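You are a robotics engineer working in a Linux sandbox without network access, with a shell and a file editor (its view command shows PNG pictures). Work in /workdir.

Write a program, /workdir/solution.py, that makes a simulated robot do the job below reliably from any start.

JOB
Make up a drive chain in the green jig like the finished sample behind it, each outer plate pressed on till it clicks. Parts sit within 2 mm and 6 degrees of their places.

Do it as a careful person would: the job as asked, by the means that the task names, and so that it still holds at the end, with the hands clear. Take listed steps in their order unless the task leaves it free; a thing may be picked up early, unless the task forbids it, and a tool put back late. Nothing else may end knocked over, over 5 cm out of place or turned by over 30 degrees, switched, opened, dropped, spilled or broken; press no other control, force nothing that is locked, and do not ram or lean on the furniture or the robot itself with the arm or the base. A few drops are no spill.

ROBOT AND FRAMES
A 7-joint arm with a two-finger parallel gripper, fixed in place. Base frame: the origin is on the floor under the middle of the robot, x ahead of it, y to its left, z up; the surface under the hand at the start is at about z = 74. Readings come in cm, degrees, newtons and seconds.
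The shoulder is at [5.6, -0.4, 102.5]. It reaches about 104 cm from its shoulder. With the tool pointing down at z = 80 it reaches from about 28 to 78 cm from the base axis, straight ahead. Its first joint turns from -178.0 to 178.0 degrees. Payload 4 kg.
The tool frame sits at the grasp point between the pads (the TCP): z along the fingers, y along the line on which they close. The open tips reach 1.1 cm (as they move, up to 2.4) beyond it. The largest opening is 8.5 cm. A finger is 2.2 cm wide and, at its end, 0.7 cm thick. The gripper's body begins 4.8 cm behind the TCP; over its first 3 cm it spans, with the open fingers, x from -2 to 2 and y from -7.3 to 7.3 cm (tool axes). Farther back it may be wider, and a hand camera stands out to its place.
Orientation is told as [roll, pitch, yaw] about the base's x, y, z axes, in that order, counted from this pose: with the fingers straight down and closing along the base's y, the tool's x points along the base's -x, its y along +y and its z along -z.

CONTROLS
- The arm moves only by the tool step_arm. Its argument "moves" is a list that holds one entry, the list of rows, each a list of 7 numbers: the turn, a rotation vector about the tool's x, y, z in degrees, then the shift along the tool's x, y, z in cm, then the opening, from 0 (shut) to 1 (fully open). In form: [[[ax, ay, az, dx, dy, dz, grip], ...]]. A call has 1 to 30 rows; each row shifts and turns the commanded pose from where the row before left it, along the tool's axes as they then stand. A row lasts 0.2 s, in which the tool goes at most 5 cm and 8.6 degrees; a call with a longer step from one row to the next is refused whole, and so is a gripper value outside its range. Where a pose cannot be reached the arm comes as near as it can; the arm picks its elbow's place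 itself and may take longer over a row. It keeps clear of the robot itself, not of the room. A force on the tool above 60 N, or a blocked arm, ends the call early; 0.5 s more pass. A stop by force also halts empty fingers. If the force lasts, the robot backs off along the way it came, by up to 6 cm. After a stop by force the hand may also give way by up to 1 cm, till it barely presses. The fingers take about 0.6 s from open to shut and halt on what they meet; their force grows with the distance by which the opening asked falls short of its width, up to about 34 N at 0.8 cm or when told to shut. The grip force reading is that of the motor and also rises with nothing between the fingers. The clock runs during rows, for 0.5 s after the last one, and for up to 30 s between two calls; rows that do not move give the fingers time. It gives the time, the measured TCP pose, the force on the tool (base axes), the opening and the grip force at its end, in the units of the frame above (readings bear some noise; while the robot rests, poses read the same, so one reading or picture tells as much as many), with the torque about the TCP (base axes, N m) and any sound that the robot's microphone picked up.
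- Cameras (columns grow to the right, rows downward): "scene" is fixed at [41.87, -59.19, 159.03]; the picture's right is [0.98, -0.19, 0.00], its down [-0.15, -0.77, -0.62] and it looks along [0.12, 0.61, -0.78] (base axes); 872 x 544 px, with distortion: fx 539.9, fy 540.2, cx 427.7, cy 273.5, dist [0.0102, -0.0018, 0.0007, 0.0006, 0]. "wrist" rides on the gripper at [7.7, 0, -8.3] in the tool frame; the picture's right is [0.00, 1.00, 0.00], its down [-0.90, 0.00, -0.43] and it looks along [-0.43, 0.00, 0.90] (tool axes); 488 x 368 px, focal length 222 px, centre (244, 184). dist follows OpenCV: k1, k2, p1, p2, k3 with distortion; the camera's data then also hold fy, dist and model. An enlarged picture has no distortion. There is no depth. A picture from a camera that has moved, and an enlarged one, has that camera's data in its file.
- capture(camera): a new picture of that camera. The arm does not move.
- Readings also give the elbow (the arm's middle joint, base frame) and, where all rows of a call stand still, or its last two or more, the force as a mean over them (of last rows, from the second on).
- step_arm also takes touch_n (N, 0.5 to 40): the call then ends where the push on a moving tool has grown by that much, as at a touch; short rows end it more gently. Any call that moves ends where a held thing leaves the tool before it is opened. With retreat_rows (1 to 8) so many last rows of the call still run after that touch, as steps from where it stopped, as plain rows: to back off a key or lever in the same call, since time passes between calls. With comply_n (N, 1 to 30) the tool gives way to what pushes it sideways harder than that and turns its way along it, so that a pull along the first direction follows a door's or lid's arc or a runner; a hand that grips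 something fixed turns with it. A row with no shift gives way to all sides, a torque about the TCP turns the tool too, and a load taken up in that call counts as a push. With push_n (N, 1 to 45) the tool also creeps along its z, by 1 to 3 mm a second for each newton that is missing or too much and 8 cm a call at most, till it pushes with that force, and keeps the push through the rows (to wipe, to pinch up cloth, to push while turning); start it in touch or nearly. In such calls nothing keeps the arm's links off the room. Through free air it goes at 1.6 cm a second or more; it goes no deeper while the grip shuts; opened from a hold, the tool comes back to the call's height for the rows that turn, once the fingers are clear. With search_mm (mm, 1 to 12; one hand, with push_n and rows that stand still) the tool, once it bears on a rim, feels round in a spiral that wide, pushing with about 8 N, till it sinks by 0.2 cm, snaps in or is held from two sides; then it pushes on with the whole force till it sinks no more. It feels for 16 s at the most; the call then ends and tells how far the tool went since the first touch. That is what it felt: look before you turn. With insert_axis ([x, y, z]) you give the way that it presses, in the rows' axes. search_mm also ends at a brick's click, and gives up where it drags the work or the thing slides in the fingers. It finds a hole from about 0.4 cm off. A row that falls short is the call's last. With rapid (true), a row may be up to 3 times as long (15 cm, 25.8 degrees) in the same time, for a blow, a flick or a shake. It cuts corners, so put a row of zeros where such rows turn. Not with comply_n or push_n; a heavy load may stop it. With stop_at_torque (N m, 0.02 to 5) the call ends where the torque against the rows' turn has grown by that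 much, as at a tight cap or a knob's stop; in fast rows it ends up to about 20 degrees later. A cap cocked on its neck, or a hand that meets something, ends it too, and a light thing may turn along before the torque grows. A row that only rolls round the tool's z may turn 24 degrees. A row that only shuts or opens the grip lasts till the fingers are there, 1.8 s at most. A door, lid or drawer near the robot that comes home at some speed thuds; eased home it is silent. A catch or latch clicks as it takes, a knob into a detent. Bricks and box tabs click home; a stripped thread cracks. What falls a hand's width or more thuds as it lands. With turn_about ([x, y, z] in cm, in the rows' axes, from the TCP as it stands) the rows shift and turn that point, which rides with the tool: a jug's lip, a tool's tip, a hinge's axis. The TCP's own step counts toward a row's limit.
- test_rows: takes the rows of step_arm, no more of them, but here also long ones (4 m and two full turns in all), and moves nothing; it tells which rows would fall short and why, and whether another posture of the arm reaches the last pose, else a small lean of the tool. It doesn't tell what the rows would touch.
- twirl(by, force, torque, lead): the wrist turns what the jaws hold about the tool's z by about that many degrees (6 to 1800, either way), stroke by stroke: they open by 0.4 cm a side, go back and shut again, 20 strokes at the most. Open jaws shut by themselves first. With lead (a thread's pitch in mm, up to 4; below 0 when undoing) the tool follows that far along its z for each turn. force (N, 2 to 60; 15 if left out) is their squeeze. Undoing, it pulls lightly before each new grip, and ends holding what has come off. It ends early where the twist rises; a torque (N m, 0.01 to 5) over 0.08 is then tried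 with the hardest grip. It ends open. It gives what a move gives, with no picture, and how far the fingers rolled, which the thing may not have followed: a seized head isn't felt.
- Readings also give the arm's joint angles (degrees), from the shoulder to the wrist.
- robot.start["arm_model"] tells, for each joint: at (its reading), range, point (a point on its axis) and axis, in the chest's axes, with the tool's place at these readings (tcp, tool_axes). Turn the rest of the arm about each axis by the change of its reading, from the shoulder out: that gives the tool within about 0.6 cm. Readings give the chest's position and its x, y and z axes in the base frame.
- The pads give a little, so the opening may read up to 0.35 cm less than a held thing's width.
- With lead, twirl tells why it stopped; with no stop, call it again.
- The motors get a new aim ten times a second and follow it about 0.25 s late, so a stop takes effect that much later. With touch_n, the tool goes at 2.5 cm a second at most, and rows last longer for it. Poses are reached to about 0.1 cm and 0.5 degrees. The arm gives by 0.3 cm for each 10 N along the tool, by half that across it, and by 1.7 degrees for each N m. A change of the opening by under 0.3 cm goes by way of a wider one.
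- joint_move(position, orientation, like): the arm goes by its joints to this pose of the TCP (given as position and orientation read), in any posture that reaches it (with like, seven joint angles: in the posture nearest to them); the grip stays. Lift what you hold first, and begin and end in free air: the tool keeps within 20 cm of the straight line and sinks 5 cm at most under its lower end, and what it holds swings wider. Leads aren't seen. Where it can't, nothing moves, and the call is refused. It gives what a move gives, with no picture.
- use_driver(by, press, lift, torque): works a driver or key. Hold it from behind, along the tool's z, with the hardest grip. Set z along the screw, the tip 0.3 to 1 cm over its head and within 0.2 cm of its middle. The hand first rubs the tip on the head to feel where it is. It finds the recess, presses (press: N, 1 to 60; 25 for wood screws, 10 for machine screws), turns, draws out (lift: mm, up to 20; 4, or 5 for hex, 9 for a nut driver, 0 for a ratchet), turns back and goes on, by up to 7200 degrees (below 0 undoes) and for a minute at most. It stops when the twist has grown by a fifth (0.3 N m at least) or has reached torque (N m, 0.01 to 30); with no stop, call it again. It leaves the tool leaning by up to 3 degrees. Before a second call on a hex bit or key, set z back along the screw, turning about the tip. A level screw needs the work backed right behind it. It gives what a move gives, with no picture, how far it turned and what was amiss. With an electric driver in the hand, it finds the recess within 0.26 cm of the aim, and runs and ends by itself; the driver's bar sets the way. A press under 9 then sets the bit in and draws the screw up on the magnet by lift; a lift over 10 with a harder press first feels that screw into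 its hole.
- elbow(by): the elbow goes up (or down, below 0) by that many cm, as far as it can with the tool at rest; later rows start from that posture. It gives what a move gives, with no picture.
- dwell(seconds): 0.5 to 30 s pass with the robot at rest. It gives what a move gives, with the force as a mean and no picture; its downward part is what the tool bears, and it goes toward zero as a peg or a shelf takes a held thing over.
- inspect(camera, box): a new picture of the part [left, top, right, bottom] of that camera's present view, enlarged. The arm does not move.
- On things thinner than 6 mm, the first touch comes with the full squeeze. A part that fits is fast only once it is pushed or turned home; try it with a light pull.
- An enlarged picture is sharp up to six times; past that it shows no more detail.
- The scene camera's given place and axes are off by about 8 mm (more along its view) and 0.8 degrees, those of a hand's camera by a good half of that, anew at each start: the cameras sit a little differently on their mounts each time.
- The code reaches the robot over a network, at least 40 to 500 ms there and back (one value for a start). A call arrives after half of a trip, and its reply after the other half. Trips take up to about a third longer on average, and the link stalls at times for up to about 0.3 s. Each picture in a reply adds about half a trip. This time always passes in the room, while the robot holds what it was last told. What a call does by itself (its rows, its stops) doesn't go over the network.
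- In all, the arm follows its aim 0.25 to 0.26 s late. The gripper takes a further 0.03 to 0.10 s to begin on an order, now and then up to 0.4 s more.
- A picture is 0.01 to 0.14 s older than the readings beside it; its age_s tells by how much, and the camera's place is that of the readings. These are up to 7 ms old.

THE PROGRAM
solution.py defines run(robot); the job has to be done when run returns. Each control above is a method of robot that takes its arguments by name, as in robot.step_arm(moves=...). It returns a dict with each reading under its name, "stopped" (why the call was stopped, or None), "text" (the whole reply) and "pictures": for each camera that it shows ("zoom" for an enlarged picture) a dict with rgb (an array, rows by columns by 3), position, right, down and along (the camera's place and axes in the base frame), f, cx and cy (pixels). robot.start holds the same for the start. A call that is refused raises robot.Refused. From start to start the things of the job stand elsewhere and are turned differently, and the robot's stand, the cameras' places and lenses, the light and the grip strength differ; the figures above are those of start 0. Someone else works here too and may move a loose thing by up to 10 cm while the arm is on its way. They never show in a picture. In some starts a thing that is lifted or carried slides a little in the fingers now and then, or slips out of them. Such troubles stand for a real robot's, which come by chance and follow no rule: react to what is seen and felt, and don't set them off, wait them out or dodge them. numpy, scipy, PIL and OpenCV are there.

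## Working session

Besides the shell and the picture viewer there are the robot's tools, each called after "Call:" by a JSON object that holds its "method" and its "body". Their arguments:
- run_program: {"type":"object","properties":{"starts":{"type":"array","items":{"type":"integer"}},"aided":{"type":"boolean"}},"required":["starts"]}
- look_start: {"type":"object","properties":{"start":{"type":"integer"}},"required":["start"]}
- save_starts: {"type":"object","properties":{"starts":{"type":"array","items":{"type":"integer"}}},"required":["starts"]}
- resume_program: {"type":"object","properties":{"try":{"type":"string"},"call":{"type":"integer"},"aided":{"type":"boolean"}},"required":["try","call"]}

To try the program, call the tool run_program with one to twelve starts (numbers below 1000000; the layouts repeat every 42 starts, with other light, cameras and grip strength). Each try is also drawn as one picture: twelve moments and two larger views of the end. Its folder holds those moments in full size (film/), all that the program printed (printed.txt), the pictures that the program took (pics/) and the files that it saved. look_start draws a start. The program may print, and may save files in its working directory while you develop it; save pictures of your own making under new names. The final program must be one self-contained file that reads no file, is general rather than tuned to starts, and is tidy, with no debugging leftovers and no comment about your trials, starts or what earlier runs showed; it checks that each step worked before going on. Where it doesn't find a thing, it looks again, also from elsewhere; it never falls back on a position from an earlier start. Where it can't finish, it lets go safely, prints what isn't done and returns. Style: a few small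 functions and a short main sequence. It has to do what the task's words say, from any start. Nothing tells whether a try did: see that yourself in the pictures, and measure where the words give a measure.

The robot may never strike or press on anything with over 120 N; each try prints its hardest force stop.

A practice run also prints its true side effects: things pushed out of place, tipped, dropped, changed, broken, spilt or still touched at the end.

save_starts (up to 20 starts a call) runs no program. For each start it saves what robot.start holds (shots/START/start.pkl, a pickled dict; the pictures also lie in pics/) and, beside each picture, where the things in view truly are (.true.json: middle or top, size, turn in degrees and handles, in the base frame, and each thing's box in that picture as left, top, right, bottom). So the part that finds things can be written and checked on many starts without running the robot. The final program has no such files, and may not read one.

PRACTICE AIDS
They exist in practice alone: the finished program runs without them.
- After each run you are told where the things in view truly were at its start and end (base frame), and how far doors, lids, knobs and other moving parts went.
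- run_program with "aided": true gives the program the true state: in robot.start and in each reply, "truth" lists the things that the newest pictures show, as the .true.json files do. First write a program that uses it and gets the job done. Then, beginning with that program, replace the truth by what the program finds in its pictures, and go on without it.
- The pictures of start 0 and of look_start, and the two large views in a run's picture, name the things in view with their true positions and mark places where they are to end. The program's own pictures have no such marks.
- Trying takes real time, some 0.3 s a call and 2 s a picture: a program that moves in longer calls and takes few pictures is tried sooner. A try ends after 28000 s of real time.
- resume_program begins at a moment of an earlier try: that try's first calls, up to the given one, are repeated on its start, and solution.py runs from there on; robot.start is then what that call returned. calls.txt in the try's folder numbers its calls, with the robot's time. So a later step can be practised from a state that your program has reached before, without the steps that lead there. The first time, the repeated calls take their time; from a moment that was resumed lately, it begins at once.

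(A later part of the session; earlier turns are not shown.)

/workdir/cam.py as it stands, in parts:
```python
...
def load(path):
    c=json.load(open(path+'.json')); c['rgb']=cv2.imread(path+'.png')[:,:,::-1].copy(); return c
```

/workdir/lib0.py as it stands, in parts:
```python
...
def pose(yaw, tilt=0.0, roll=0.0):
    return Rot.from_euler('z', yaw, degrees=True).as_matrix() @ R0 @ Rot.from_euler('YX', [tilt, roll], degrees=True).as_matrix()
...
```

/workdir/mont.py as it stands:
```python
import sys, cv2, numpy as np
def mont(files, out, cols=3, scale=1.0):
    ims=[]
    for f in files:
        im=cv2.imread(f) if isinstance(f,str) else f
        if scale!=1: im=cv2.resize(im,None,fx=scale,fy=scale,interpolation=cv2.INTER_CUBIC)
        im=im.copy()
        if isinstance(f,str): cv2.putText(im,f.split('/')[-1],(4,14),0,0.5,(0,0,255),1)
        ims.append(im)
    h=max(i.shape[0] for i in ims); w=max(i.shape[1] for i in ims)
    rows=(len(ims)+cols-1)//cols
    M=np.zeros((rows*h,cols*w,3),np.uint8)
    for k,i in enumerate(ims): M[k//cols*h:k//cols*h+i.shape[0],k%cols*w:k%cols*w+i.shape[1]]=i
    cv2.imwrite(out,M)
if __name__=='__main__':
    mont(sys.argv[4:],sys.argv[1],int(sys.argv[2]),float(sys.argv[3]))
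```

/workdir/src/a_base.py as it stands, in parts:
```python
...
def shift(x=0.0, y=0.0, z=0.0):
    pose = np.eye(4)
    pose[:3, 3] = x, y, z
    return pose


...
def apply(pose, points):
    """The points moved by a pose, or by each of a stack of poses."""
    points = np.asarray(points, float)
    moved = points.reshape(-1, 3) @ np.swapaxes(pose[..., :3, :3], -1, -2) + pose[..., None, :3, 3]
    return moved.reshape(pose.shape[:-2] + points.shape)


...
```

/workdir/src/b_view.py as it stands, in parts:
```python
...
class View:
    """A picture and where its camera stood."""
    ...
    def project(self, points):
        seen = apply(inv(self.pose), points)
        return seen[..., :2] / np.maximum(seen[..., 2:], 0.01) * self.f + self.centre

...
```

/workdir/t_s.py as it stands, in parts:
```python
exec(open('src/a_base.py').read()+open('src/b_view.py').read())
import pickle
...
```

Call:
{"method": "run_program", "body": {"starts": [0], "aided": true}}

```text
start 0: the program ran to its end; ended at 15 s after 7 calls; force stops 0; side effects: none; picture: runs/009_start0/film.png
truly, at the start (base frame, cm): pin link middle [52.1, 9.7, 75.1], turned -7.0 degrees; pin link middle [75.8, -2.2, 75.1], turned 140.0 degrees; pin link middle [51.2, -2.0, 75.1], turned -161.0 degrees; pin link middle [54.6, 34.0, 75.1], turned 133.0 degrees; pin link middle [47.6, 15.1, 75.1], turned 104.0 degrees; roller link middle [55.1, -8.2, 74.7], turned -120.0 degrees; roller link middle [75.6, -8.6, 74.7], turned -156.0 degrees; roller link middle [84.6, -16.0, 74.7], turned -7.0 degrees; roller link middle [47.4, -19.2, 74.7], turned -156.0 degrees; roller link middle [49.6, -33.7, 74.7], turned -177.0 degrees; roller link middle [74.5, 14.5, 74.7], turned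 141.0 degrees; outer plate middle [60.3, 11.3, 75.3], turned -89.0 degrees; outer plate middle [60.4, 4.7, 75.3], turned -89.0 degrees; outer plate middle [60.5, -1.9, 75.3], turned -89.0 degrees; outer plate middle [60.7, -8.5, 75.3], turned -89.0 degrees; outer plate middle [60.8, -15.1, 75.3], turned -89.0 degrees
truly, at the end (base frame, cm): pin link middle [75.8, -2.2, 75.1], turned 140.0 degrees; pin link middle [51.2, -2.0, 75.1], turned -161.0 degrees; pin link middle [54.6, 34.0, 75.1], turned 133.0 degrees; pin link middle [47.6, 15.1, 75.1], turned 104.0 degrees; roller link middle [55.1, -8.2, 74.7], turned -120.0 degrees; roller link middle [75.6, -8.6, 74.7], turned -156.0 degrees; roller link middle [84.6, -16.0, 74.7], turned -7.0 degrees; roller link middle [47.4, -19.2, 74.7], turned -156.0 degrees; roller link middle [49.6, -33.7, 74.7], turned -177.0 degrees; roller link middle [74.5, 14.5, 74.7], turned 141.0 degrees; outer plate middle [60.4, 4.7, 75.3], turned -89.0 degrees; outer plate middle [60.5, -1.9, 75.3], turned -89.0 degrees; outer plate middle [60.7, -8.5, 75.3], turned -89.0 degrees; outer plate middle [60.8, -15.1, 75.3], turned -89.0 degrees; plate rail middle [60.5, -1.9, 74.6], turned -89.0 degrees
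go [ 50. -22. 100.] -> time: 7.3 | position: [49.93, -22.04, 99.89] | orientation: [-53.0, -0.6, -11.3] | force: [0.4, 0.3, -0.4] | mean force: [0.29, -0.34, 0.54] | grip_width: 2.6 | grip_force: 0.0 | stopped None
go [ 50. -22. 100.] -> time: 12.0 | position: [50.01, -21.98, 100.03] | orientation: [0.8, -53.2, -102.1] | force: [-0.9, 0.2, -0.7] | mean force: [-0.02, -0.03, 0.11] | grip_width: 2.6 | grip_force: 0.2 | stopped None
go [ 50. -22. 100.] -> time: 14.7 | position: [50.02, -21.98, 100.03] | orientation: [0.8, -53.2, -102.1] | force: [0.0, -0.4, 0.0] | mean force: [0.06, -0.01, -0.02] | grip_width: 4.69 | grip_force: 0.1 | stopped None
```

```bash
cd /workdir; cat > t_h.py <<'EOF'
exec(open('src/a_base.py').read()+open('src/b_view.py').read())
import pickle,glob
from mont import mont
S=pickle.load(open(sorted(glob.glob('runs/*/shots.pkl'))[-1],'rb'))
ims=[]
for c in S:
    v=View(c,np.eye(4)); T=shift(*c['tool'][0]); T[:3,:3]=c['tool'][1]
    al=apply(inv(T),v.pose[:3,3]); ax=0 if abs(al[1])>abs(al[0]) else 1; print(al.round())
    a,z=np.meshgrid(np.arange(-12,12,.05),np.arange(-19,5,.05)); P=np.zeros(a.shape+(3,)); P[...,ax]=a; P[...,2]=z
    im=cv2.remap(v.rgb,v.project(apply(T,P)).astype(np.float32),None,cv2.INTER_CUBIC); im=(255*(im.clip(0,255)/255)**.6).astype(np.uint8)[:,:,::-1].copy()
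    for k in range(-18,13,2):
        cv2.line(im,((k+12)*20,470),((k+12)*20,480),(0,0,255)); cv2.putText(im,str(k),((k+12)*20-6,466),0,.35,(0,0,255))
        cv2.line(im,(0,(k+19)*20),(10,(k+19)*20),(0,0,255)); cv2.putText(im,str(k),(12,(k+19)*20+4),0,.35,(0,0,255))
    ims.append(im)
mont(ims,'v/a.png',3)
EOF
python3 t_h.py
```

```text
[  0. -70.  -5.]
[-70.  -0.  -5.]
[-70.  -0.  -5.]
```

View /workdir/v/a.png

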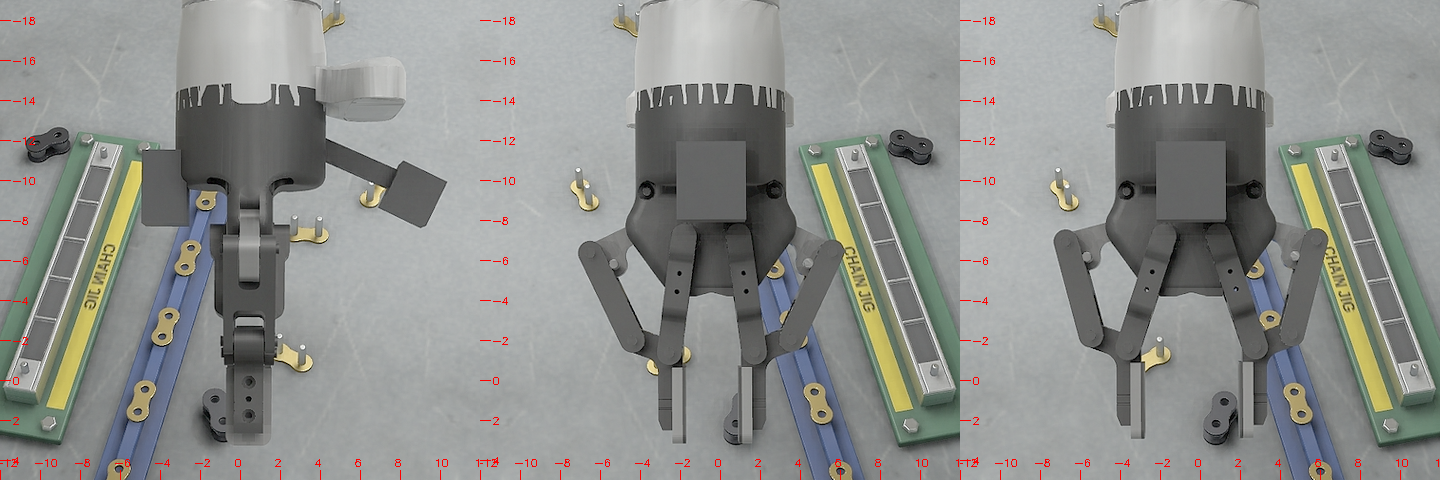

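```bash
cd /workdir; ls; ls src runs; cat src/a_base.py src/b_view.py
```

```text
ba.py
cam.py
e1.py
e2.py
e3.py
e4.py
e5.py
e6.py
g1.py
g2.py
jigs.pkl
last.sh
lib0.py
m0.npy
m1.npy
mont.py
pics
runs
shots
solution.py
src
start0
t_h.py
t_jig.py
t_s.py
v
runs:
003_start0
004_start0
005_start0
006_start0
007_start0
008_start0
009_start0

src:
a_base.py
b_view.py
"""Make up a roller chain in the jig: pin links first, then roller links, then the outer plates.

Poses are 4x4 matrices, lengths are in cm and angles in degrees. A part's frame lies in the middle
of its underside, x along it. The jig's frame lies on the table under the middle pocket, x along
the chain and y toward the finished sample.
"""
from collections import namedtuple
from itertools import product

import cv2
import numpy as np
from numpy.linalg import inv, norm
from scipy.ndimage import gaussian_filter1d, map_coordinates
from scipy.optimize import least_squares
from scipy.spatial.transform import Rotation

TABLE_Z = 74.0
PITCH = 1.905
PLATE = 0.23                        # thickness of every side plate
POCKET_Z, WALL_Z = 2.4, 2.64        # pocket floor and rim above the table
LABEL = np.array([0, -2.45, 0.82])  # middle of the yellow label in the jig's frame
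LABEL_HALF = np.array([12.0, 0.66])
RIB_Z = 1.2                         # the outer plates lie this high on their rail
TIP = 2.41                          # the fingertips reach this far past the TCP
FULL_OPENING = 8.5
DOWN = np.diag([-1.0, 1.0, -1.0, 1.0])


class Trouble(Exception):
    """A step did not work out."""


# ---------------------------------------------------------------- geometry

def shift(x=0.0, y=0.0, z=0.0):
    pose = np.eye(4)
    pose[:3, 3] = x, y, z
    return pose


def turn(yaw=0.0, pitch=0.0, roll=0.0):
    pose = np.eye(4)
    pose[:3, :3] = Rotation.from_euler('ZYX', [yaw, pitch, roll], degrees=True).as_matrix()
    return pose


def poses_from(numbers):
    """Poses from rows of x, y, z, yaw, pitch, roll."""
    poses = np.tile(np.eye(4), (len(numbers), 1, 1))
    poses[:, :3, :3] = Rotation.from_euler('ZYX', numbers[:, 3:], degrees=True).as_matrix()
    poses[:, :3, 3] = numbers[:, :3]
    return poses


def numbers_of(pose):
    return np.r_[pose[:3, 3], Rotation.from_matrix(pose[:3, :3]).as_euler('ZYX', degrees=True)]


def apply(pose, points):
    """The points moved by a pose, or by each of a stack of poses."""
    points = np.asarray(points, float)
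    moved = points.reshape(-1, 3) @ np.swapaxes(pose[..., :3, :3], -1, -2) + pose[..., None, :3, 3]
    return moved.reshape(pose.shape[:-2] + points.shape)


def wrap(angle, period=360):
    return (angle + period / 2) % period - period / 2


def heading(vector):
    return np.degrees(np.arctan2(vector[1], vector[0]))


def apart(a, b):
    """Level distance between two poses."""
    return norm(a[:2, 3] - b[:2, 3])


def corners(low, high):
    return np.array(list(product(*zip(low, high))), float)


# ---------------------------------------------------------------- pictures

class View:
    """A picture and where its camera stood."""

    def __init__(self, picture, mount):
        axes = np.column_stack([picture['right'], picture['down'], picture['along']])
        self.told = shift(*picture['position'])
        self.told[:3, :3] = Rotation.from_matrix(axes).as_matrix()
        self.pose = self.told @ mount
        self.rgb = picture['rgb'].astype(np.float32)
        self.f = picture['f']
        self.centre = np.array([picture['cx'], picture['cy']]) - 0.5

    def project(self, points):
        seen = apply(inv(self.pose), points)
        return seen[..., :2] / np.maximum(seen[..., 2:], 0.01) * self.f + self.centre

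    def on_plane(self, pixels, z):
        flat = (np.asarray(pixels, float) - self.centre) / self.f
        rays = np.concatenate([flat, np.ones_like(flat[..., :1])], -1) @ self.pose[:3, :3].T
        return self.pose[:3, 3] + rays * (z - self.pose[2, 3]) / np.minimum(rays[..., 2:], -0.01)

    def scale(self, point):
        """Pixels to the cm at that point."""
        return self.f / max(apply(inv(self.pose), point)[2], 1.0)

    def tints(self):
        """How green, yellow and blue each pixel is beside the grey table, and how bright."""
        smooth = cv2.GaussianBlur(self.rgb, (0, 0), 0.7)
        lit = smooth[smooth.sum(2) > np.percentile(smooth.sum(2), 35)]
        r, g, b = np.moveaxis(smooth / np.median(lit, axis=0), 2, 0)
        level = (r + g + b) / 3
        green = np.minimum(g - r, 2 * (g - b)) / (level + 0.15)
        yellow = (np.minimum(r, 1.2 * g) - b) / (level + 0.15)
        blue = (b - np.maximum(r, g)) / (level + 0.15)
        return green, yellow, blue, level


def table_grid(xs, ys, z):
    return np.stack(np.meshgrid(xs, ys, [z], indexing='ij'), -1)[:, :, 0]


def spot_jig(view):
    """The best fit of a green base with a yellow strip in a picture: (score, pose)."""
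    tints = [np.clip(tint / full - 0.3, 0, 1) for tint, full in zip(view.tints(), (0.2, 0.5))]

    def from_above(grid):
        pixels = np.clip(view.project(grid), -9, 9999).astype(np.float32)
        return [cv2.remap(tint, pixels, None, cv2.INTER_LINEAR) for tint in tints]

    span, near = np.arange(-100, 100, 0.5), np.arange(-16, 16.1, 0.4)
    green, yellow = from_above(table_grid(span, span, TABLE_Z))
    both = cv2.GaussianBlur(cv2.blur(green, (9, 9)) * cv2.blur(yellow, (9, 9)), (0, 0), 10)
    i, j = np.unravel_index(both.argmax(), both.shape)
    grid = table_grid(span[i] + np.arange(-28, 28, 0.4), span[j] + np.arange(-28, 28, 0.4),
                      TABLE_Z + LABEL[2])
    green, yellow = from_above(grid)
    best = (0.0, None)
    for yaw in range(0, 360, 3):
        x, y, _ = np.moveaxis(apply(turn(-yaw), table_grid(near, near, 0)), 2, 0)
        base = (abs(x) < 14.4) & (abs(y) < 3.4)
        strip = (abs(x) < LABEL_HALF[0]) & (abs(y - LABEL[1]) < LABEL_HALF[1])
        frame = base & ~strip & ((abs(x) > 12) | (abs(y) > 1.3))
        around = (abs(x) < 16) & (abs(y) < 5) & ~base
        scores = [cv2.filter2D(tint, -1, np.float32(inside / inside.sum() - around / around.sum()))
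                  for tint, inside in ((green, frame), (yellow, strip))]
        score = np.sqrt(np.maximum(scores[0], 0) * np.maximum(scores[1], 0))
        i, j = np.unravel_index(score.argmax(), score.shape)
        if score[i, j] > best[0]:
            best = (score[i, j], shift(*grid[i, j, :2], TABLE_Z) @ turn(yaw))
    return best
```

```bash
cd /workdir; cat lib0.py; cat ba.py; cat mont.py last.sh cam.py
```

```text
import numpy as np, pickle
from scipy.spatial.transform import Rotation as Rot
R0 = np.diag([-1.0, 1.0, -1.0])
def rot_of(o): return Rot.from_euler('xyz', o, degrees=True).as_matrix() @ R0
def pose(yaw, tilt=0.0, roll=0.0):
    return Rot.from_euler('z', yaw, degrees=True).as_matrix() @ R0 @ Rot.from_euler('YX', [tilt, roll], degrees=True).as_matrix()
def brief(r):
    t = r['text'].replace('\n', ' | ')
    return ' | '.join(x for x in t.split(' | ') if not x.startswith(('chest', 'elbow', 'joints allow')))
class Arm:
    def __init__(s, robot):
        s.r = robot; s.g = 1.0; s.note(robot.start); s.sync(); s.shots = []
    def note(s, r):
        s.last = r; s.mp = np.array(r['position']); s.mR = rot_of(r['orientation']); return r
    def sync(s): s.p, s.R = s.mp.copy(), s.mR.copy()
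    def go(s, p, R=None, g=None, step=3.0, still=0, quiet=False, **kw):
        g = s.g if g is None else g
        R = s.R if R is None else R; p = np.array(p, float)
        rv = Rot.from_matrix(s.R.T @ R).as_rotvec()
        n = int(max(1, np.ceil(np.linalg.norm(p - s.p) / step), np.ceil(np.degrees(np.linalg.norm(rv)) / 8)))
        rows = []; Rc = s.R
        for i in range(n):
            rows.append([*np.degrees(rv / n), *(Rc.T @ (p - s.p) / n), g])
            Rc = Rc @ Rot.from_rotvec(rv / n).as_matrix()
        rows += [[0] * 6 + [g]] * still
        for k in range(0, len(rows), 30):
            s.note(s.r.step_arm(moves=[[[float(x) for x in r] for r in rows[k:k + 30]]], **kw))
        s.p, s.R, s.g = p, R, g
        if not quiet: print('go', p.round(2), '->', brief(s.last), '| stopped', s.last['stopped'])
        if s.last['stopped'] or 'out of reach' in s.last['text']: s.sync()
        return s.last
    def err(s, p, R): return np.round(s.mp - p, 2), np.round(np.degrees(Rot.from_matrix(s.mR @ R.T).as_rotvec()), 2)
    def exact(s, p, R=None, g=None):
        R = s.R if R is None else R; p = np.array(p, float)
        s.go(p, R, g, still=3, quiet=True); e = [s.err(p, R)]
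        for k in range(3):
            if np.abs(e[-1][0]).max() < 0.015 and np.abs(e[-1][1]).max() < 0.11: break
            s.sync(); s.go(p, R, still=2, quiet=True); e.append(s.err(p, R))
        print('exact', p.round(2), *[f'{a}{b}' for a, b in e], s.last['joint angles'])
    def shot(s, box=None, tag=''):
        r = s.r.capture(camera='wrist') if box is None else s.r.inspect(camera='wrist', box=box)
        c = dict(r['pictures']['wrist' if box is None else 'zoom']); c['tag'] = tag
        c['tool'] = (s.mp.copy(), s.mR.copy()); c['grip'] = s.last['grip_width']; c['truth'] = r.get('truth'); c['box'] = box
        s.shots.append(c); return c
    def save(s): pickle.dump(s.shots, open('shots.pkl', 'wb'))
def short(r):
    t = r['text'].replace('\n', ' | ')
    return ' | '.join(x[:150] for x in t.split(' | ') if not x.startswith(('chest', 'elbow', 'joint', 'wrist_t', 'truth')))
brief = short
TIP = 2.41
import pickle, numpy as np, cv2, sys
from scipy.spatial.transform import Rotation as Rot
from scipy.optimize import least_squares
from scipy.ndimage import map_coordinates, gaussian_filter1d
S=pickle.load(open('runs/004_start0/shots.pkl','rb'))
a=np.radians(25.5)
MR=np.array([[0,1,0],[-np.cos(a),0,-np.sin(a)],[-np.sin(a),0,np.cos(a)]]).T
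MP=np.array([7.69,0,-8.34])
def campose(c,mode):
    Rc=np.array([c['right'],c['down'],c['along']]).T; Rc=Rot.from_matrix(Rc).as_matrix(); pc=np.array(c['position'])
    p,R=c['tool']
    if mode=='cam': return pc,Rc
    if mode=='tool': return p+R@MP,R@MR
    if mode=='toolp': return p+Rc@MR.T@MP,Rc
    if mode=='avg': return (pc+p+Rc@MR.T@MP)/2,Rc
def proj(c,m,P,mode):
    pc,Rc=campose(c,mode)
    pc=pc+Rc@m[:3]; Rc=Rc@Rot.from_rotvec(m[3:6]).as_matrix()
    q=(P-pc)@Rc
    return q[:,:2]/q[:,2:]*c['f']*(1+m[6])+[c['cx']-0.5+m[7],c['cy']-0.5+m[8]], q[:,2]
def label(j):
    x,y,z,th,L,W=j
    t=np.linspace(-.98,.98,60); s=np.linspace(-.7,.7,12)
    pts=np.r_[np.c_[t*L/2,0*t+W/2],np.c_[t*L/2,0*t-W/2],np.c_[0*s+L/2,s*W/2],np.c_[0*s-L/2,s*W/2]]
    n=np.r_[[[0,1]]*60,[[0,-1]]*60,[[1,0]]*12,[[-1,0]]*12]
    R=np.array([[np.cos(th),-np.sin(th)],[np.sin(th),np.cos(th)]])
    return np.c_[pts@R.T+[x,y],np.full(len(pts),z)], np.c_[n@R.T,np.zeros(len(pts))]
def find(c,m,P,N,reach,mode):
    uv,d=proj(c,m,P,mode); T=np.cross(N,[0,0,1])
    t=proj(c,m,P+.01*T,mode)[0]-uv; n=np.c_[t[:,1],-t[:,0]]; n/=np.linalg.norm(n,axis=1)[:,None]
    n*=np.sign(((proj(c,m,P+.01*N,mode)[0]-uv)*n).sum(1))[:,None]
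    r=max(3,reach*c['f']/d.mean()); k=np.arange(-r,r+.01,.25)
    q=uv[:,None]+k[None,:,None]*n[:,None]
    im=c['rgb'].astype(float); Y=im@[.3,.59,.11]
    pr=map_coordinates(Y,[q[...,1],q[...,0]],order=1,cval=np.nan)
    ye=map_coordinates(im[...,0]-im[...,2],[q[...,1],q[...,0]],order=1,cval=np.nan)
    g=-gaussian_filter1d(pr,3,axis=1,order=1); gy=-gaussian_filter1d(ye,4,axis=1,order=1)
    g=np.nan_to_num(g); gy=np.nan_to_num(gy)
    i=np.clip((g*(gy>2.5)).argmax(1),1,len(k)-2); ar=np.arange(len(i))
    off=.5*(g[ar,i-1]-g[ar,i+1])/(g[ar,i-1]-2*g[ar,i]+g[ar,i+1]-1e-9)
    ok=(gy[ar,i]>5)&(g[ar,i]>3)&(np.abs(off)<1)&np.isfinite(pr).all(1)
    return uv+(k[i]+off*.25)[:,None]*n,n,ok
if __name__=='__main__':
  for mode in ('tool','toolp','avg','cam'):
    x=np.r_[np.zeros(9),66.2,0.7,74.5,np.pi/2,24,1.2]
    free=[0,1,2,3,4,5,9,10,11,12,13,14]+[int(k) for k in sys.argv[1:]]
    for reach in (1,.8,.4,.15,.1):
        obs=[find(c,x[:9],*label(x[9:]),reach,mode) for c in S[:16]]
        def res(v,split=False):
            xx=x.copy(); xx[free]=v; P=label(xx[9:])[0]; out=[]
            for c,(uv,n,ok) in zip(S,obs):
                u,d=proj(c,xx[:9],P,mode); out.append((((u-uv)*n).sum(1)*d/c['f'])[ok])
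            return out if split else np.concatenate(out)
        x[free]=least_squares(res,x[free],loss='soft_l1',f_scale=.02,x_scale='jac').x
    print(mode,np.round(x[:3],3),np.degrees(x[3:6]).round(3),x[6:9].round(4),x[9:].round(3),'rms',np.sqrt(np.mean(np.clip(res(x[free]),-.1,.1)**2)).round(4))
    print('  ',[f'{np.median(r)*100:.1f}/{np.median(abs(r-np.median(r)))*100:.1f}' for r in res(x[free],True)])
  np.save('m0.npy',x)
import sys, cv2, numpy as np
def mont(files, out, cols=3, scale=1.0):
    ims=[]
    for f in files:
        im=cv2.imread(f) if isinstance(f,str) else f
        if scale!=1: im=cv2.resize(im,None,fx=scale,fy=scale,interpolation=cv2.INTER_CUBIC)
        im=im.copy()
        if isinstance(f,str): cv2.putText(im,f.split('/')[-1],(4,14),0,0.5,(0,0,255),1)
        ims.append(im)
    h=max(i.shape[0] for i in ims); w=max(i.shape[1] for i in ims)
    rows=(len(ims)+cols-1)//cols
    M=np.zeros((rows*h,cols*w,3),np.uint8)
    for k,i in enumerate(ims): M[k//cols*h:k//cols*h+i.shape[0],k%cols*w:k%cols*w+i.shape[1]]=i
    cv2.imwrite(out,M)
if __name__=='__main__':
    mont(sys.argv[4:],sys.argv[1],int(sys.argv[2]),float(sys.argv[3]))
ls -d /workdir/runs/*/ | tail -1
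import numpy as np, cv2, json, pickle
def project(c, P):
    P=np.asarray(P,float)-np.asarray(c['position']); 
    x,y,z=P@np.asarray(c['right']),P@np.asarray(c['down']),P@np.asarray(c['along'])
    x=x/z;y=y/z
    if c.get('dist') is not None:
        k1,k2,p1,p2,k3=c['dist']; r2=x*x+y*y; k=1+k1*r2+k2*r2**2+k3*r2**3
        x,y=x*k+2*p1*x*y+p2*(r2+2*x*x), y*k+p1*(r2+2*y*y)+2*p2*x*y
    return np.stack([c['f']*x+c['cx'],c.get('fy',c['f'])*y+c['cy']],-1)
def ortho(c,x0,x1,y0,y1,z,res):
    xs=np.arange(x0,x1,res); ys=np.arange(y0,y1,res)
    X,Y=np.meshgrid(xs,ys,indexing='ij')
    uv=project(c,np.stack([X,Y,np.full_like(X,z)],-1)).astype(np.float32)-0.5
    return cv2.remap(c['rgb'],uv[...,0],uv[...,1],cv2.INTER_LINEAR)
def load(path):
    c=json.load(open(path+'.json')); c['rgb']=cv2.imread(path+'.png')[:,:,::-1].copy(); return c
```

```bash
cd /workdir; python3 -c "
import json,pickle
d=json.load(open('shots/3/pics/000_scene.true.json'));print(json.dumps(d)[:3000])
s=pickle.load(open('shots/3/start.pkl','rb'));print(s.keys()); print(s['arm_model']); print(s['text'][:1500])
"; cat e6.py | head -80; ls runs/009_start0 runs/009_start0/pics
```

```text
{"time_s": 0.0, "things": [{"name": "pin link", "centre": [41.8, 1.8, 75.1], "size": [3.5, 1.6, 2.2], "yaw": 18.0, "tilt": 0, "foot_top_z": [74.0, 76.2], "box": [377, 278, 396, 296]}, {"name": "pin link", "centre": [60.3, 30.8, 75.1], "size": [3.5, 1.6, 2.2], "yaw": -84.0, "tilt": 0, "foot_top_z": [74.0, 76.2], "box": [434, 161, 445, 178]}, {"name": "pin link", "centre": [73.2, -1.5, 75.1], "size": [3.5, 1.6, 2.2], "yaw": -168.0, "tilt": 0, "foot_top_z": [74.0, 76.2], "box": [553, 255, 571, 272]}, {"name": "pin link", "centre": [60.7, 21.5, 75.1], "size": [3.5, 1.6, 2.2], "yaw": -133.0, "tilt": 0, "foot_top_z": [74.0, 76.2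], "box": [449, 187, 461, 205]}, {"name": "pin link", "centre": [53.5, 23.8, 75.1], "size": [3.5, 1.6, 2.2], "yaw": 61.0, "tilt": 0, "foot_top_z": [74.0, 76.2], "box": [413, 187, 423, 205]}, {"name": "roller link", "centre": [57.2, -23.4, 74.7], "size": [3.7, 1.8, 1.4], "yaw": -105.0, "tilt": 0, "foot_top_z": [74.0, 75.4], "box": [520, 376, 536, 403]}, {"name": "roller link", "centre": [52.2, -34.3, 74.7], "size": [3.7, 1.8, 1.4], "yaw": -103.0, "tilt": 0, "foot_top_z": [74.0, 75.4], "box": [517, 452, 534, 484]}, {"name": "roller link", "centre": [66.1, -16.8, 74.7], "size": [3.7, 1.8, 1.4], "yaw": -9.0, "tilt": 0, "foot_top_z": [74.0, 75.4], "box": [551, 333, 576, 348]}, {"name": "roller link", "centre": [44.1, -14.5, 74.7], "size": [3.7, 1.8, 1.4], "yaw": -77.0, "tilt": 0, "foot_top_z": [74.0, 75.4], "box": [417, 349, 434, 374]}, {"name": "roller link", "centre": [58.7, -32.6, 74.7], "size": [3.7, 1.8, 1.4], "yaw": -131.0, "tilt": 0, "foot_top_z": [74.0, 75.4], "box": [555, 429, 574, 458]}, {"name": "roller link", "centre": [83.9, -17.3, 74.7], "size": [3.7, 1.8, 1.4], "yaw": 92.0, "tilt": 0, "foot_top_z": [74.0, 75.4], "box": [655, 306, 677, 329]}, {"name": "outer plate", "centre": [57.6, 13.4, 75.3], "size": [3.5, 1.6, 0.2], "yaw": -101.0, "tilt": 0, "foot_top_z": [75.2, 75.4], "box": [448, 217, 458, 230]}, {"name": "outer plate", "centre": [56.4, 7.0, 75.3], "size": [3.5, 1.6, 0.2], "yaw": -101.0, "tilt": 0, "foot_top_z": [75.2, 75.4], "box": [453, 241, 463, 255]}, {"name": "outer plate", "centre": [55.2, 0.5, 75.3], "size": [3.5, 1.6, 0.2], "yaw": -101.0, "tilt": 0, "foot_top_z": [75.2, 75.4], "box": [458, 267, 468, 283]}, {"name": "outer plate", "centre": [54.0, -6.0, 75.3], "size": [3.5, 1.6, 0.2], "yaw": -101.0, "tilt": 0, "foot_top_z": [75.2, 75.4], "box": [463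, 296, 474, 313]}, {"name": "outer plate", "centre": [52.7, -12.5, 75.3], "size": [3.5, 1.6, 0.2], "yaw": -101.0, "tilt": 0, "foot_top_z": [75.2, 75.4], "box": [469, 327, 481, 346]}]}
dict_keys(['stopped', 'text', 'time', 'position', 'orientation', 'force', 'wrist_torque', 'grip_width', 'grip_force', 'joint angles', 'elbow', 'chest position', 'chest axes', 'pictures', 'arm_model'])
{'at': [-35.47, 22.95, -63.09, 86.45, 20.49, 83.16, 151.79], 'range': [[-175.0, 175.0], [-126.0, 126.0], [-175.0, 175.0], [2.0, 145.0], [-175.0, 175.0], [-117.0, 117.0], [-175.0, 175.0]], 'point': [[6.0, 0.0, -12.84], [5.69, -0.44, 0.0], [12.0, -5.72, 19.37], [18.42, -9.94, 38.97], [36.4, 0.39, 36.71], [45.66, 5.38, 35.45], [45.65, 5.4, 18.7]], 'axis': [[0.0, 0.0, 1.0], [0.5802, 0.8145, 0.0], [-0.3176, 0.2263, -0.9208], [-0.4062, 0.845, 0.3477], [-0.8748, -0.4696, 0.119], [-0.4729, 0.8811, 0.0002], [0.0, -0.0002, 1.0]], 'slides': [False, False, False, False, False, False, False], 'tcp': [45.65, 5.4, 4.5], 'tool_axes': [[-1.0, -0.0002, 0.0], [-0.0002, 1.0, 0.0002], [0.0, 0.0002, -1.0]]}
time: 0.0
position: [45.65, 5.41, 106.98]
orientation: [0.0, 0.0, 0.0]
force: [0.1, 0.0, -1.3]
wrist_torque: [0.0, 0.02, -0.01]
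grip_width: 8.5
grip_force: 0.1
joint angles: [-35.5, 23.0, -63.1, 86.4, 20.5, 83.2, 151.8]
elbow: [18.54, -10.09, 141.38]
chest position: [-0.0, -0.02, 102.46]
chest axes: [[1.0, 0.0, 0.0], [0.0, 1.0, 0.0], [0.0, 0.0, 1.0]]
def run(robot):
    a = Arm(robot)
    c = robot.start['pictures']['scene']
    P = np.array([50, -22, 100.])
    al = P - 5 * c['down'] - c['position']; al /= np.linalg.norm(al)
    z = c['down'] - al * (al @ c['down']); z /= np.linalg.norm(z); x = np.cross(al, z)
    R1 = np.column_stack([x, al, z])
    a.go(P, pose(-90), 0.3, quiet=True)
    for R, g in ((R1, 0.3), (R1 @ Rot.from_euler('z', 90, degrees=True).as_matrix(), 0.3), (R1 @ Rot.from_euler('z', 90, degrees=True).as_matrix(), 0.55)):
        a.go(P, R, g, still=4)
        q = a.mp - 6 * a.mR[:, 2] - c['position']; u = c['f'] * (q @ c['right']) / (q @ c['along']) + c['cx']; v = c['f'] * (q @ c['down']) / (q @ c['along']) + c['cy']
        s = dict(robot.inspect(camera='scene', box=[int(u - 150), int(v - 100), int(u + 150), int(v + 100)])['pictures']['zoom']); s['tool'] = (a.mp, a.mR); a.shots.append(s)
    a.save()
runs/009_start0:
calls.txt
film
film.png
pics
printed.txt
shots.pkl
solution.py

runs/009_start0/pics:
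000_scene.json
000_scene.png
000_wrist.json
000_wrist.png
004_zoom.json
004_zoom.png
006_zoom.json
006_zoom.png
009_zoom.json
009_zoom.png
```

View /workdir/start0/pics/000_scene.png

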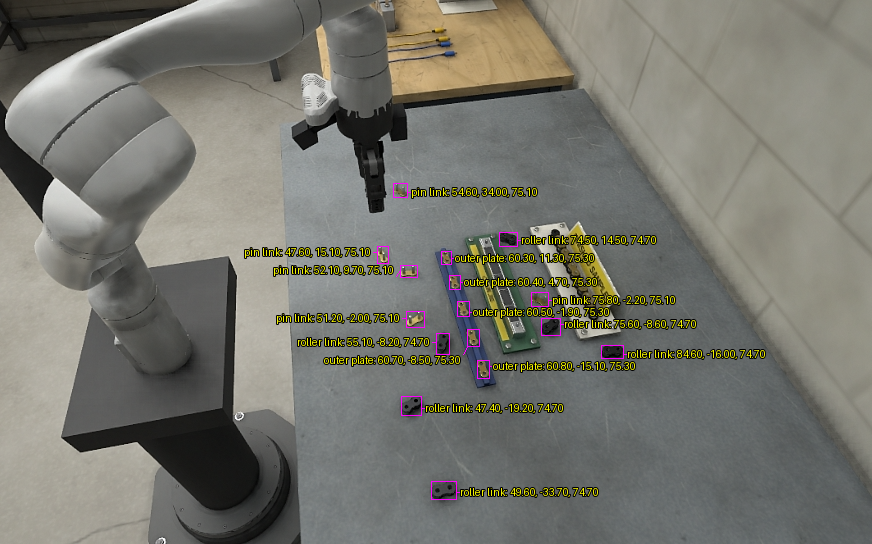

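```bash
cd /workdir; python3 -c "
import pickle,cv2,numpy as np
from mont import mont
for r in ('004','006','008'):
    S=pickle.load(open(f'runs/{r}_start0/shots.pkl','rb'))
    print(r,[(i,s['tag'],s['box']) for i,s in enumerate(S)])
S=pickle.load(open('runs/004_start0/shots.pkl','rb'))
mont([S[i]['rgb'][:,:,::-1] for i in (0,1,16,17,18,19,20,21,8)],'v/a.png',3,0.9)
"; cat runs/006_start0/solution.py | sed -n 48,140p
```

```text
004 [(0, '0 [68.6  0.5 75.5]', None), (1, '0 [ 67.6 -10.5  75.5]', [122.0, 92.0, 366.0, 276.0]), (2, '0 [67.6 11.5 75.5]', [122.0, 92.0, 366.0, 276.0]), (3, '-45 [68.6  0.5 75.5]', None), (4, '-90 [68.6  0.5 75.5]', None), (5, '-90 [ 68.6 -10.5  75.5]', [122.0, 92.0, 366.0, 276.0]), (6, '-90 [68.6 11.5 75.5]', [122.0, 92.0, 366.0, 276.0]), (7, '-90 [68.6  0.5 75.5]', [183.0, 138.0, 305.0, 230.0]), (8, '-135 [68.6  0.5 75.5]', None), (9, '-180 [68.6  0.5 75.5]', None), (10, '-180 [ 67.6 -10.5  75.5]', [122.0, 92.0, 366.0, 276.0]), (11, '-180 [67.6 11.5 75.5]', [122.0, 92.0, 366.0, 276.0]), (12, '-225 [68.6  0.5 75.5]', None), (13, '-270 [68.6  0.5 75.5]', None), (14, '-270 [ 68.6 -10.5  75.5]', [122.0, 92.0, 366.0, 276.0]), (15, '-270 [68.6 11.5 75.5]', [122.0, 92.0, 366.0, 276.0]), (16, '-270 [60.5, -1.9, 75.4]', [183.0, 138.0, 305.0, 230.0]), (17, '-251 [51.2, -2, 75]', [183.0, 138.0, 305.0, 230.0]), (18, '-210 [55.1, -8.2, 75]', [183.0, 138.0, 305.0, 230.0]), (19, '-161 [51.2, -2, 75]', [183.0, 138.0, 305.0, 230.0]), (20, '-120 [55.1, -8.2, 75]', [183.0, 138.0, 305.0, 230.0]), (21, '-90 [60.5, -1.9, 75.4]', [183.0, 138.0, 305.0, 230.0])]
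006 [(0, 'over pin link', [183, 180, 305, 272]), (1, 'around', [183, 180, 305, 272]), (2, 'shut', [183, 180, 305, 272]), (3, 'held', [183, 180, 305, 272]), (4, 'hover', [183, 180, 305, 272]), (5, 'touch', [183, 180, 305, 272]), (6, 'left', [183, 180, 305, 272]), (7, 'over pin link', [183, 180, 305, 272]), (8, 'around', [183, 180, 305, 272]), (9, 'shut', [183, 180, 305, 272]), (10, 'held', [183, 180, 305, 272]), (11, 'hover', [183, 180, 305, 272]), (12, 'touch', [183, 180, 305, 272]), (13, 'left', [183, 180, 305, 272]), (14, 'over roller link', [183, 180, 305, 272]), (15, 'around', [183, 180, 305, 272]), (16, 'shut', [183, 180, 305, 272]), (17, 'held', [183, 180, 305, 272]), (18, 'hover', [183, 180, 305, 272]), (19, 'touch', [183, 180, 305, 272]), (20, 'left', [183, 180, 305, 272]), (21, 'over roller link', [183, 180, 305, 272]), (22, 'around', [183, 180, 305, 272]), (23, 'shut', [183, 180, 305, 272]), (24, 'held', [183, 180, 305, 272]), (25, 'hover', [183, 180, 305, 272]), (26, 'touch', [183, 180, 305, 272]), (27, 'left', [183, 180, 305, 272]), (28, 'over outer plate', [183, 180, 305, 272]), (29, 'around', [183, 180, 305, 272]), (30, 'shut', [183, 180, 305, 272]), (31, 'held', [183, 180, 305, 272]), (32, 'hover', [183, 180, 305, 272]), (33, 'touch', [183, 180, 305, 272]), (34, 'left', [183, 180, 305, 272]), (35, 'pressed', [183, 180, 305, 272])]
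    return ' | '.join(x[:150] for x in t.split(' | ') if not x.startswith(('chest', 'elbow', 'joint', 'wrist_t', 'truth')))
brief = short
TIP = 2.41
def run(robot):
    a = Arm(robot)
    JX, JY = 69.02, 1.968
    BOX = [183, 180, 305, 272]
    def truth(name, near):
        t = a.shots[-1]['truth']
        t = [x for x in t if x['name'] == name]
        if t: print('   truth', min(t, key=lambda x: np.linalg.norm(np.array(x['centre'][:2]) - near[:2])))
    def at(p, R=None, g=None):
        R = a.R if R is None else R
        a.go(p, R, g, still=2, quiet=True); a.sync(); a.go(p, R, still=2, quiet=True)
    def pick(name, xy, yaw, tipz, opening):
        at([*xy, 80], pose(yaw), opening / 8.5); a.shot(BOX, 'over ' + name)
        a.go([*xy, tipz + TIP], step=0.5, still=1, touch_n=5); a.shot(BOX, 'around')
        a.go(a.p, g=0); a.shot(BOX, 'shut')
        a.go([*xy, 82], step=1.5, still=1); a.shot(BOX, 'held'); truth(name, a.mp)
    def put(name, y, yaw, hover, opening, push):
        a.go([JX, y, 83], pose(yaw), quiet=True); at([JX, y, hover]); print('hover', a.mp); a.shot(BOX, 'hover'); truth(name, a.mp)
        a.go([JX, y, hover - 3], step=0.15, touch_n=4); a.shot(BOX, 'touch'); truth(name, a.mp)
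        if push:
            a.go(a.p, still=3, push_n=push, search_mm=3); a.sync(); a.shot(BOX, 'pushed'); truth(name, a.mp)
        a.go(a.p, g=opening / 8.5); a.go(a.p + [0, 0, 3], step=1, quiet=True); a.shot(BOX, 'left'); truth(name, a.mp)
        a.go([JX, y, 84], quiet=True)
    a.go([51, -2, 90], pose(-120), quiet=True)
    pick('pin link', [51.2, -2.0], -251, 74.6, 3.8); put('pin link', JY - 7.62, -180, 80, 3.2, 0)
    pick('pin link', [52.1, 9.7], -187, 74.6, 2.5); put('pin link', JY - 3.81, -90, 80, 1.6, 0)
    pick('roller link', [55.1, -8.2], -120, 74.4, 3.2); put('roller link', JY - 5.715, -90, 81.8, 2.6, 0)
    pick('roller link', [47.4, -19.2], -156, 74.4, 3.2); put('roller link', JY - 9.525, -90, 81.8, 2.6, 0)
    pick('outer plate', [60.5, -1.9], -89, 75.1, 2.8); put('outer plate', JY - 7.62, -90, 81.2, 2.6, 0)
    at([JX, JY - 7.62, 81.5], pose(-90), 0.7 / 8.5)
    a.go(a.p - [0, 0, 2], step=0.15, touch_n=4)
    for f in (10, 20, 30, 40):
        a.go(a.p, still=4, push_n=f); a.sync()
        if 'click' in a.last['text']: break
    a.go(a.p + [0, 0, 3], g=0.4, quiet=True); a.shot(BOX, 'pressed'); truth('outer plate', a.mp)
    a.save()Traceback (most recent call last):
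  File "<string>", line 6, in <module>
    print(r,[(i,s['tag'],s['box']) for i,s in enumerate(S)])
                         ~^^^^^^^
KeyError: 'box'
```

View /workdir/v/a.png

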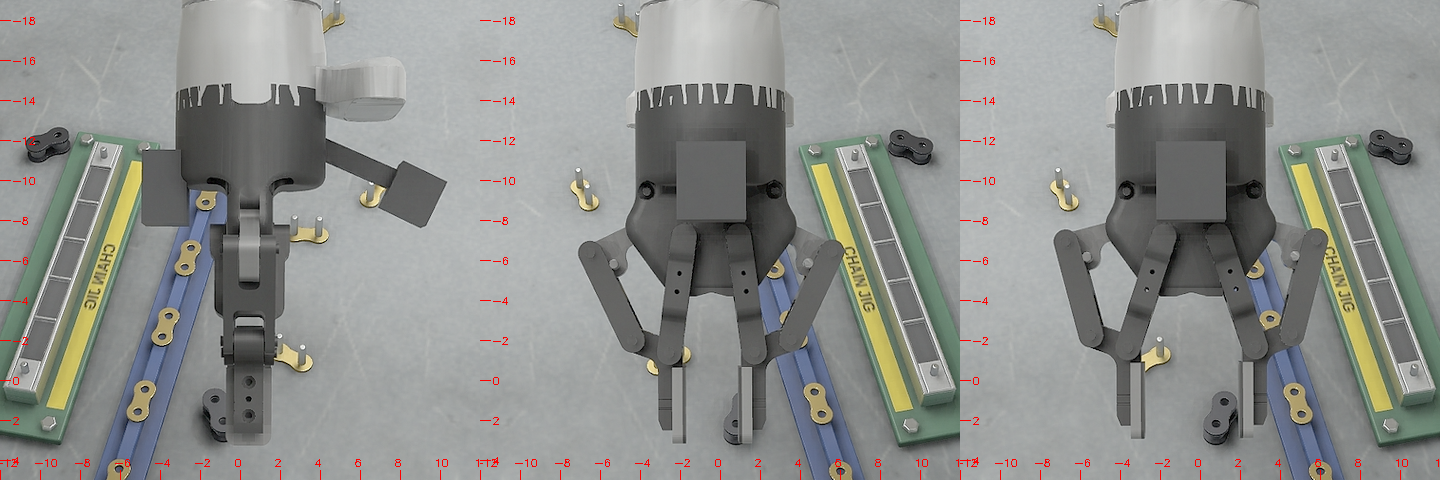

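```bash
cd /workdir; python3 -c "
import pickle,cv2,numpy as np
from mont import mont
S8=pickle.load(open(f'runs/008_start0/shots.pkl','rb'))
print([(i,s['tag']) for i,s in enumerate(S8)])
S=pickle.load(open('runs/004_start0/shots.pkl','rb'))
S6=pickle.load(open('runs/006_start0/shots.pkl','rb'))
mont([s['rgb'][:,:,::-1] for s in [S[i] for i in (4,16,17,19,18,20)]+[S6[i] for i in (0,3,11,13,17,18,20,31,32)]],'v/b.png',5,0.75)
"
```

```text
[(0, 'held'), (1, 'hover'), (2, 'down'), (3, 'left'), (4, 'held'), (5, 'hover'), (6, 'down'), (7, 'left'), (8, 'held'), (9, 'hover'), (10, 'down'), (11, 'left'), (12, 'held'), (13, 'hover'), (14, 'down'), (15, 'left'), (16, 'held'), (17, 'hover'), (18, 'down'), (19, 'left'), (20, 'pressed'), (21, 'sample'), (22, 'sample'), (23, 'sample'), (24, 'sample'), (25, 'gripper'), (26, 'gripper'), (27, 'gripper'), (28, 'gripper')]
```

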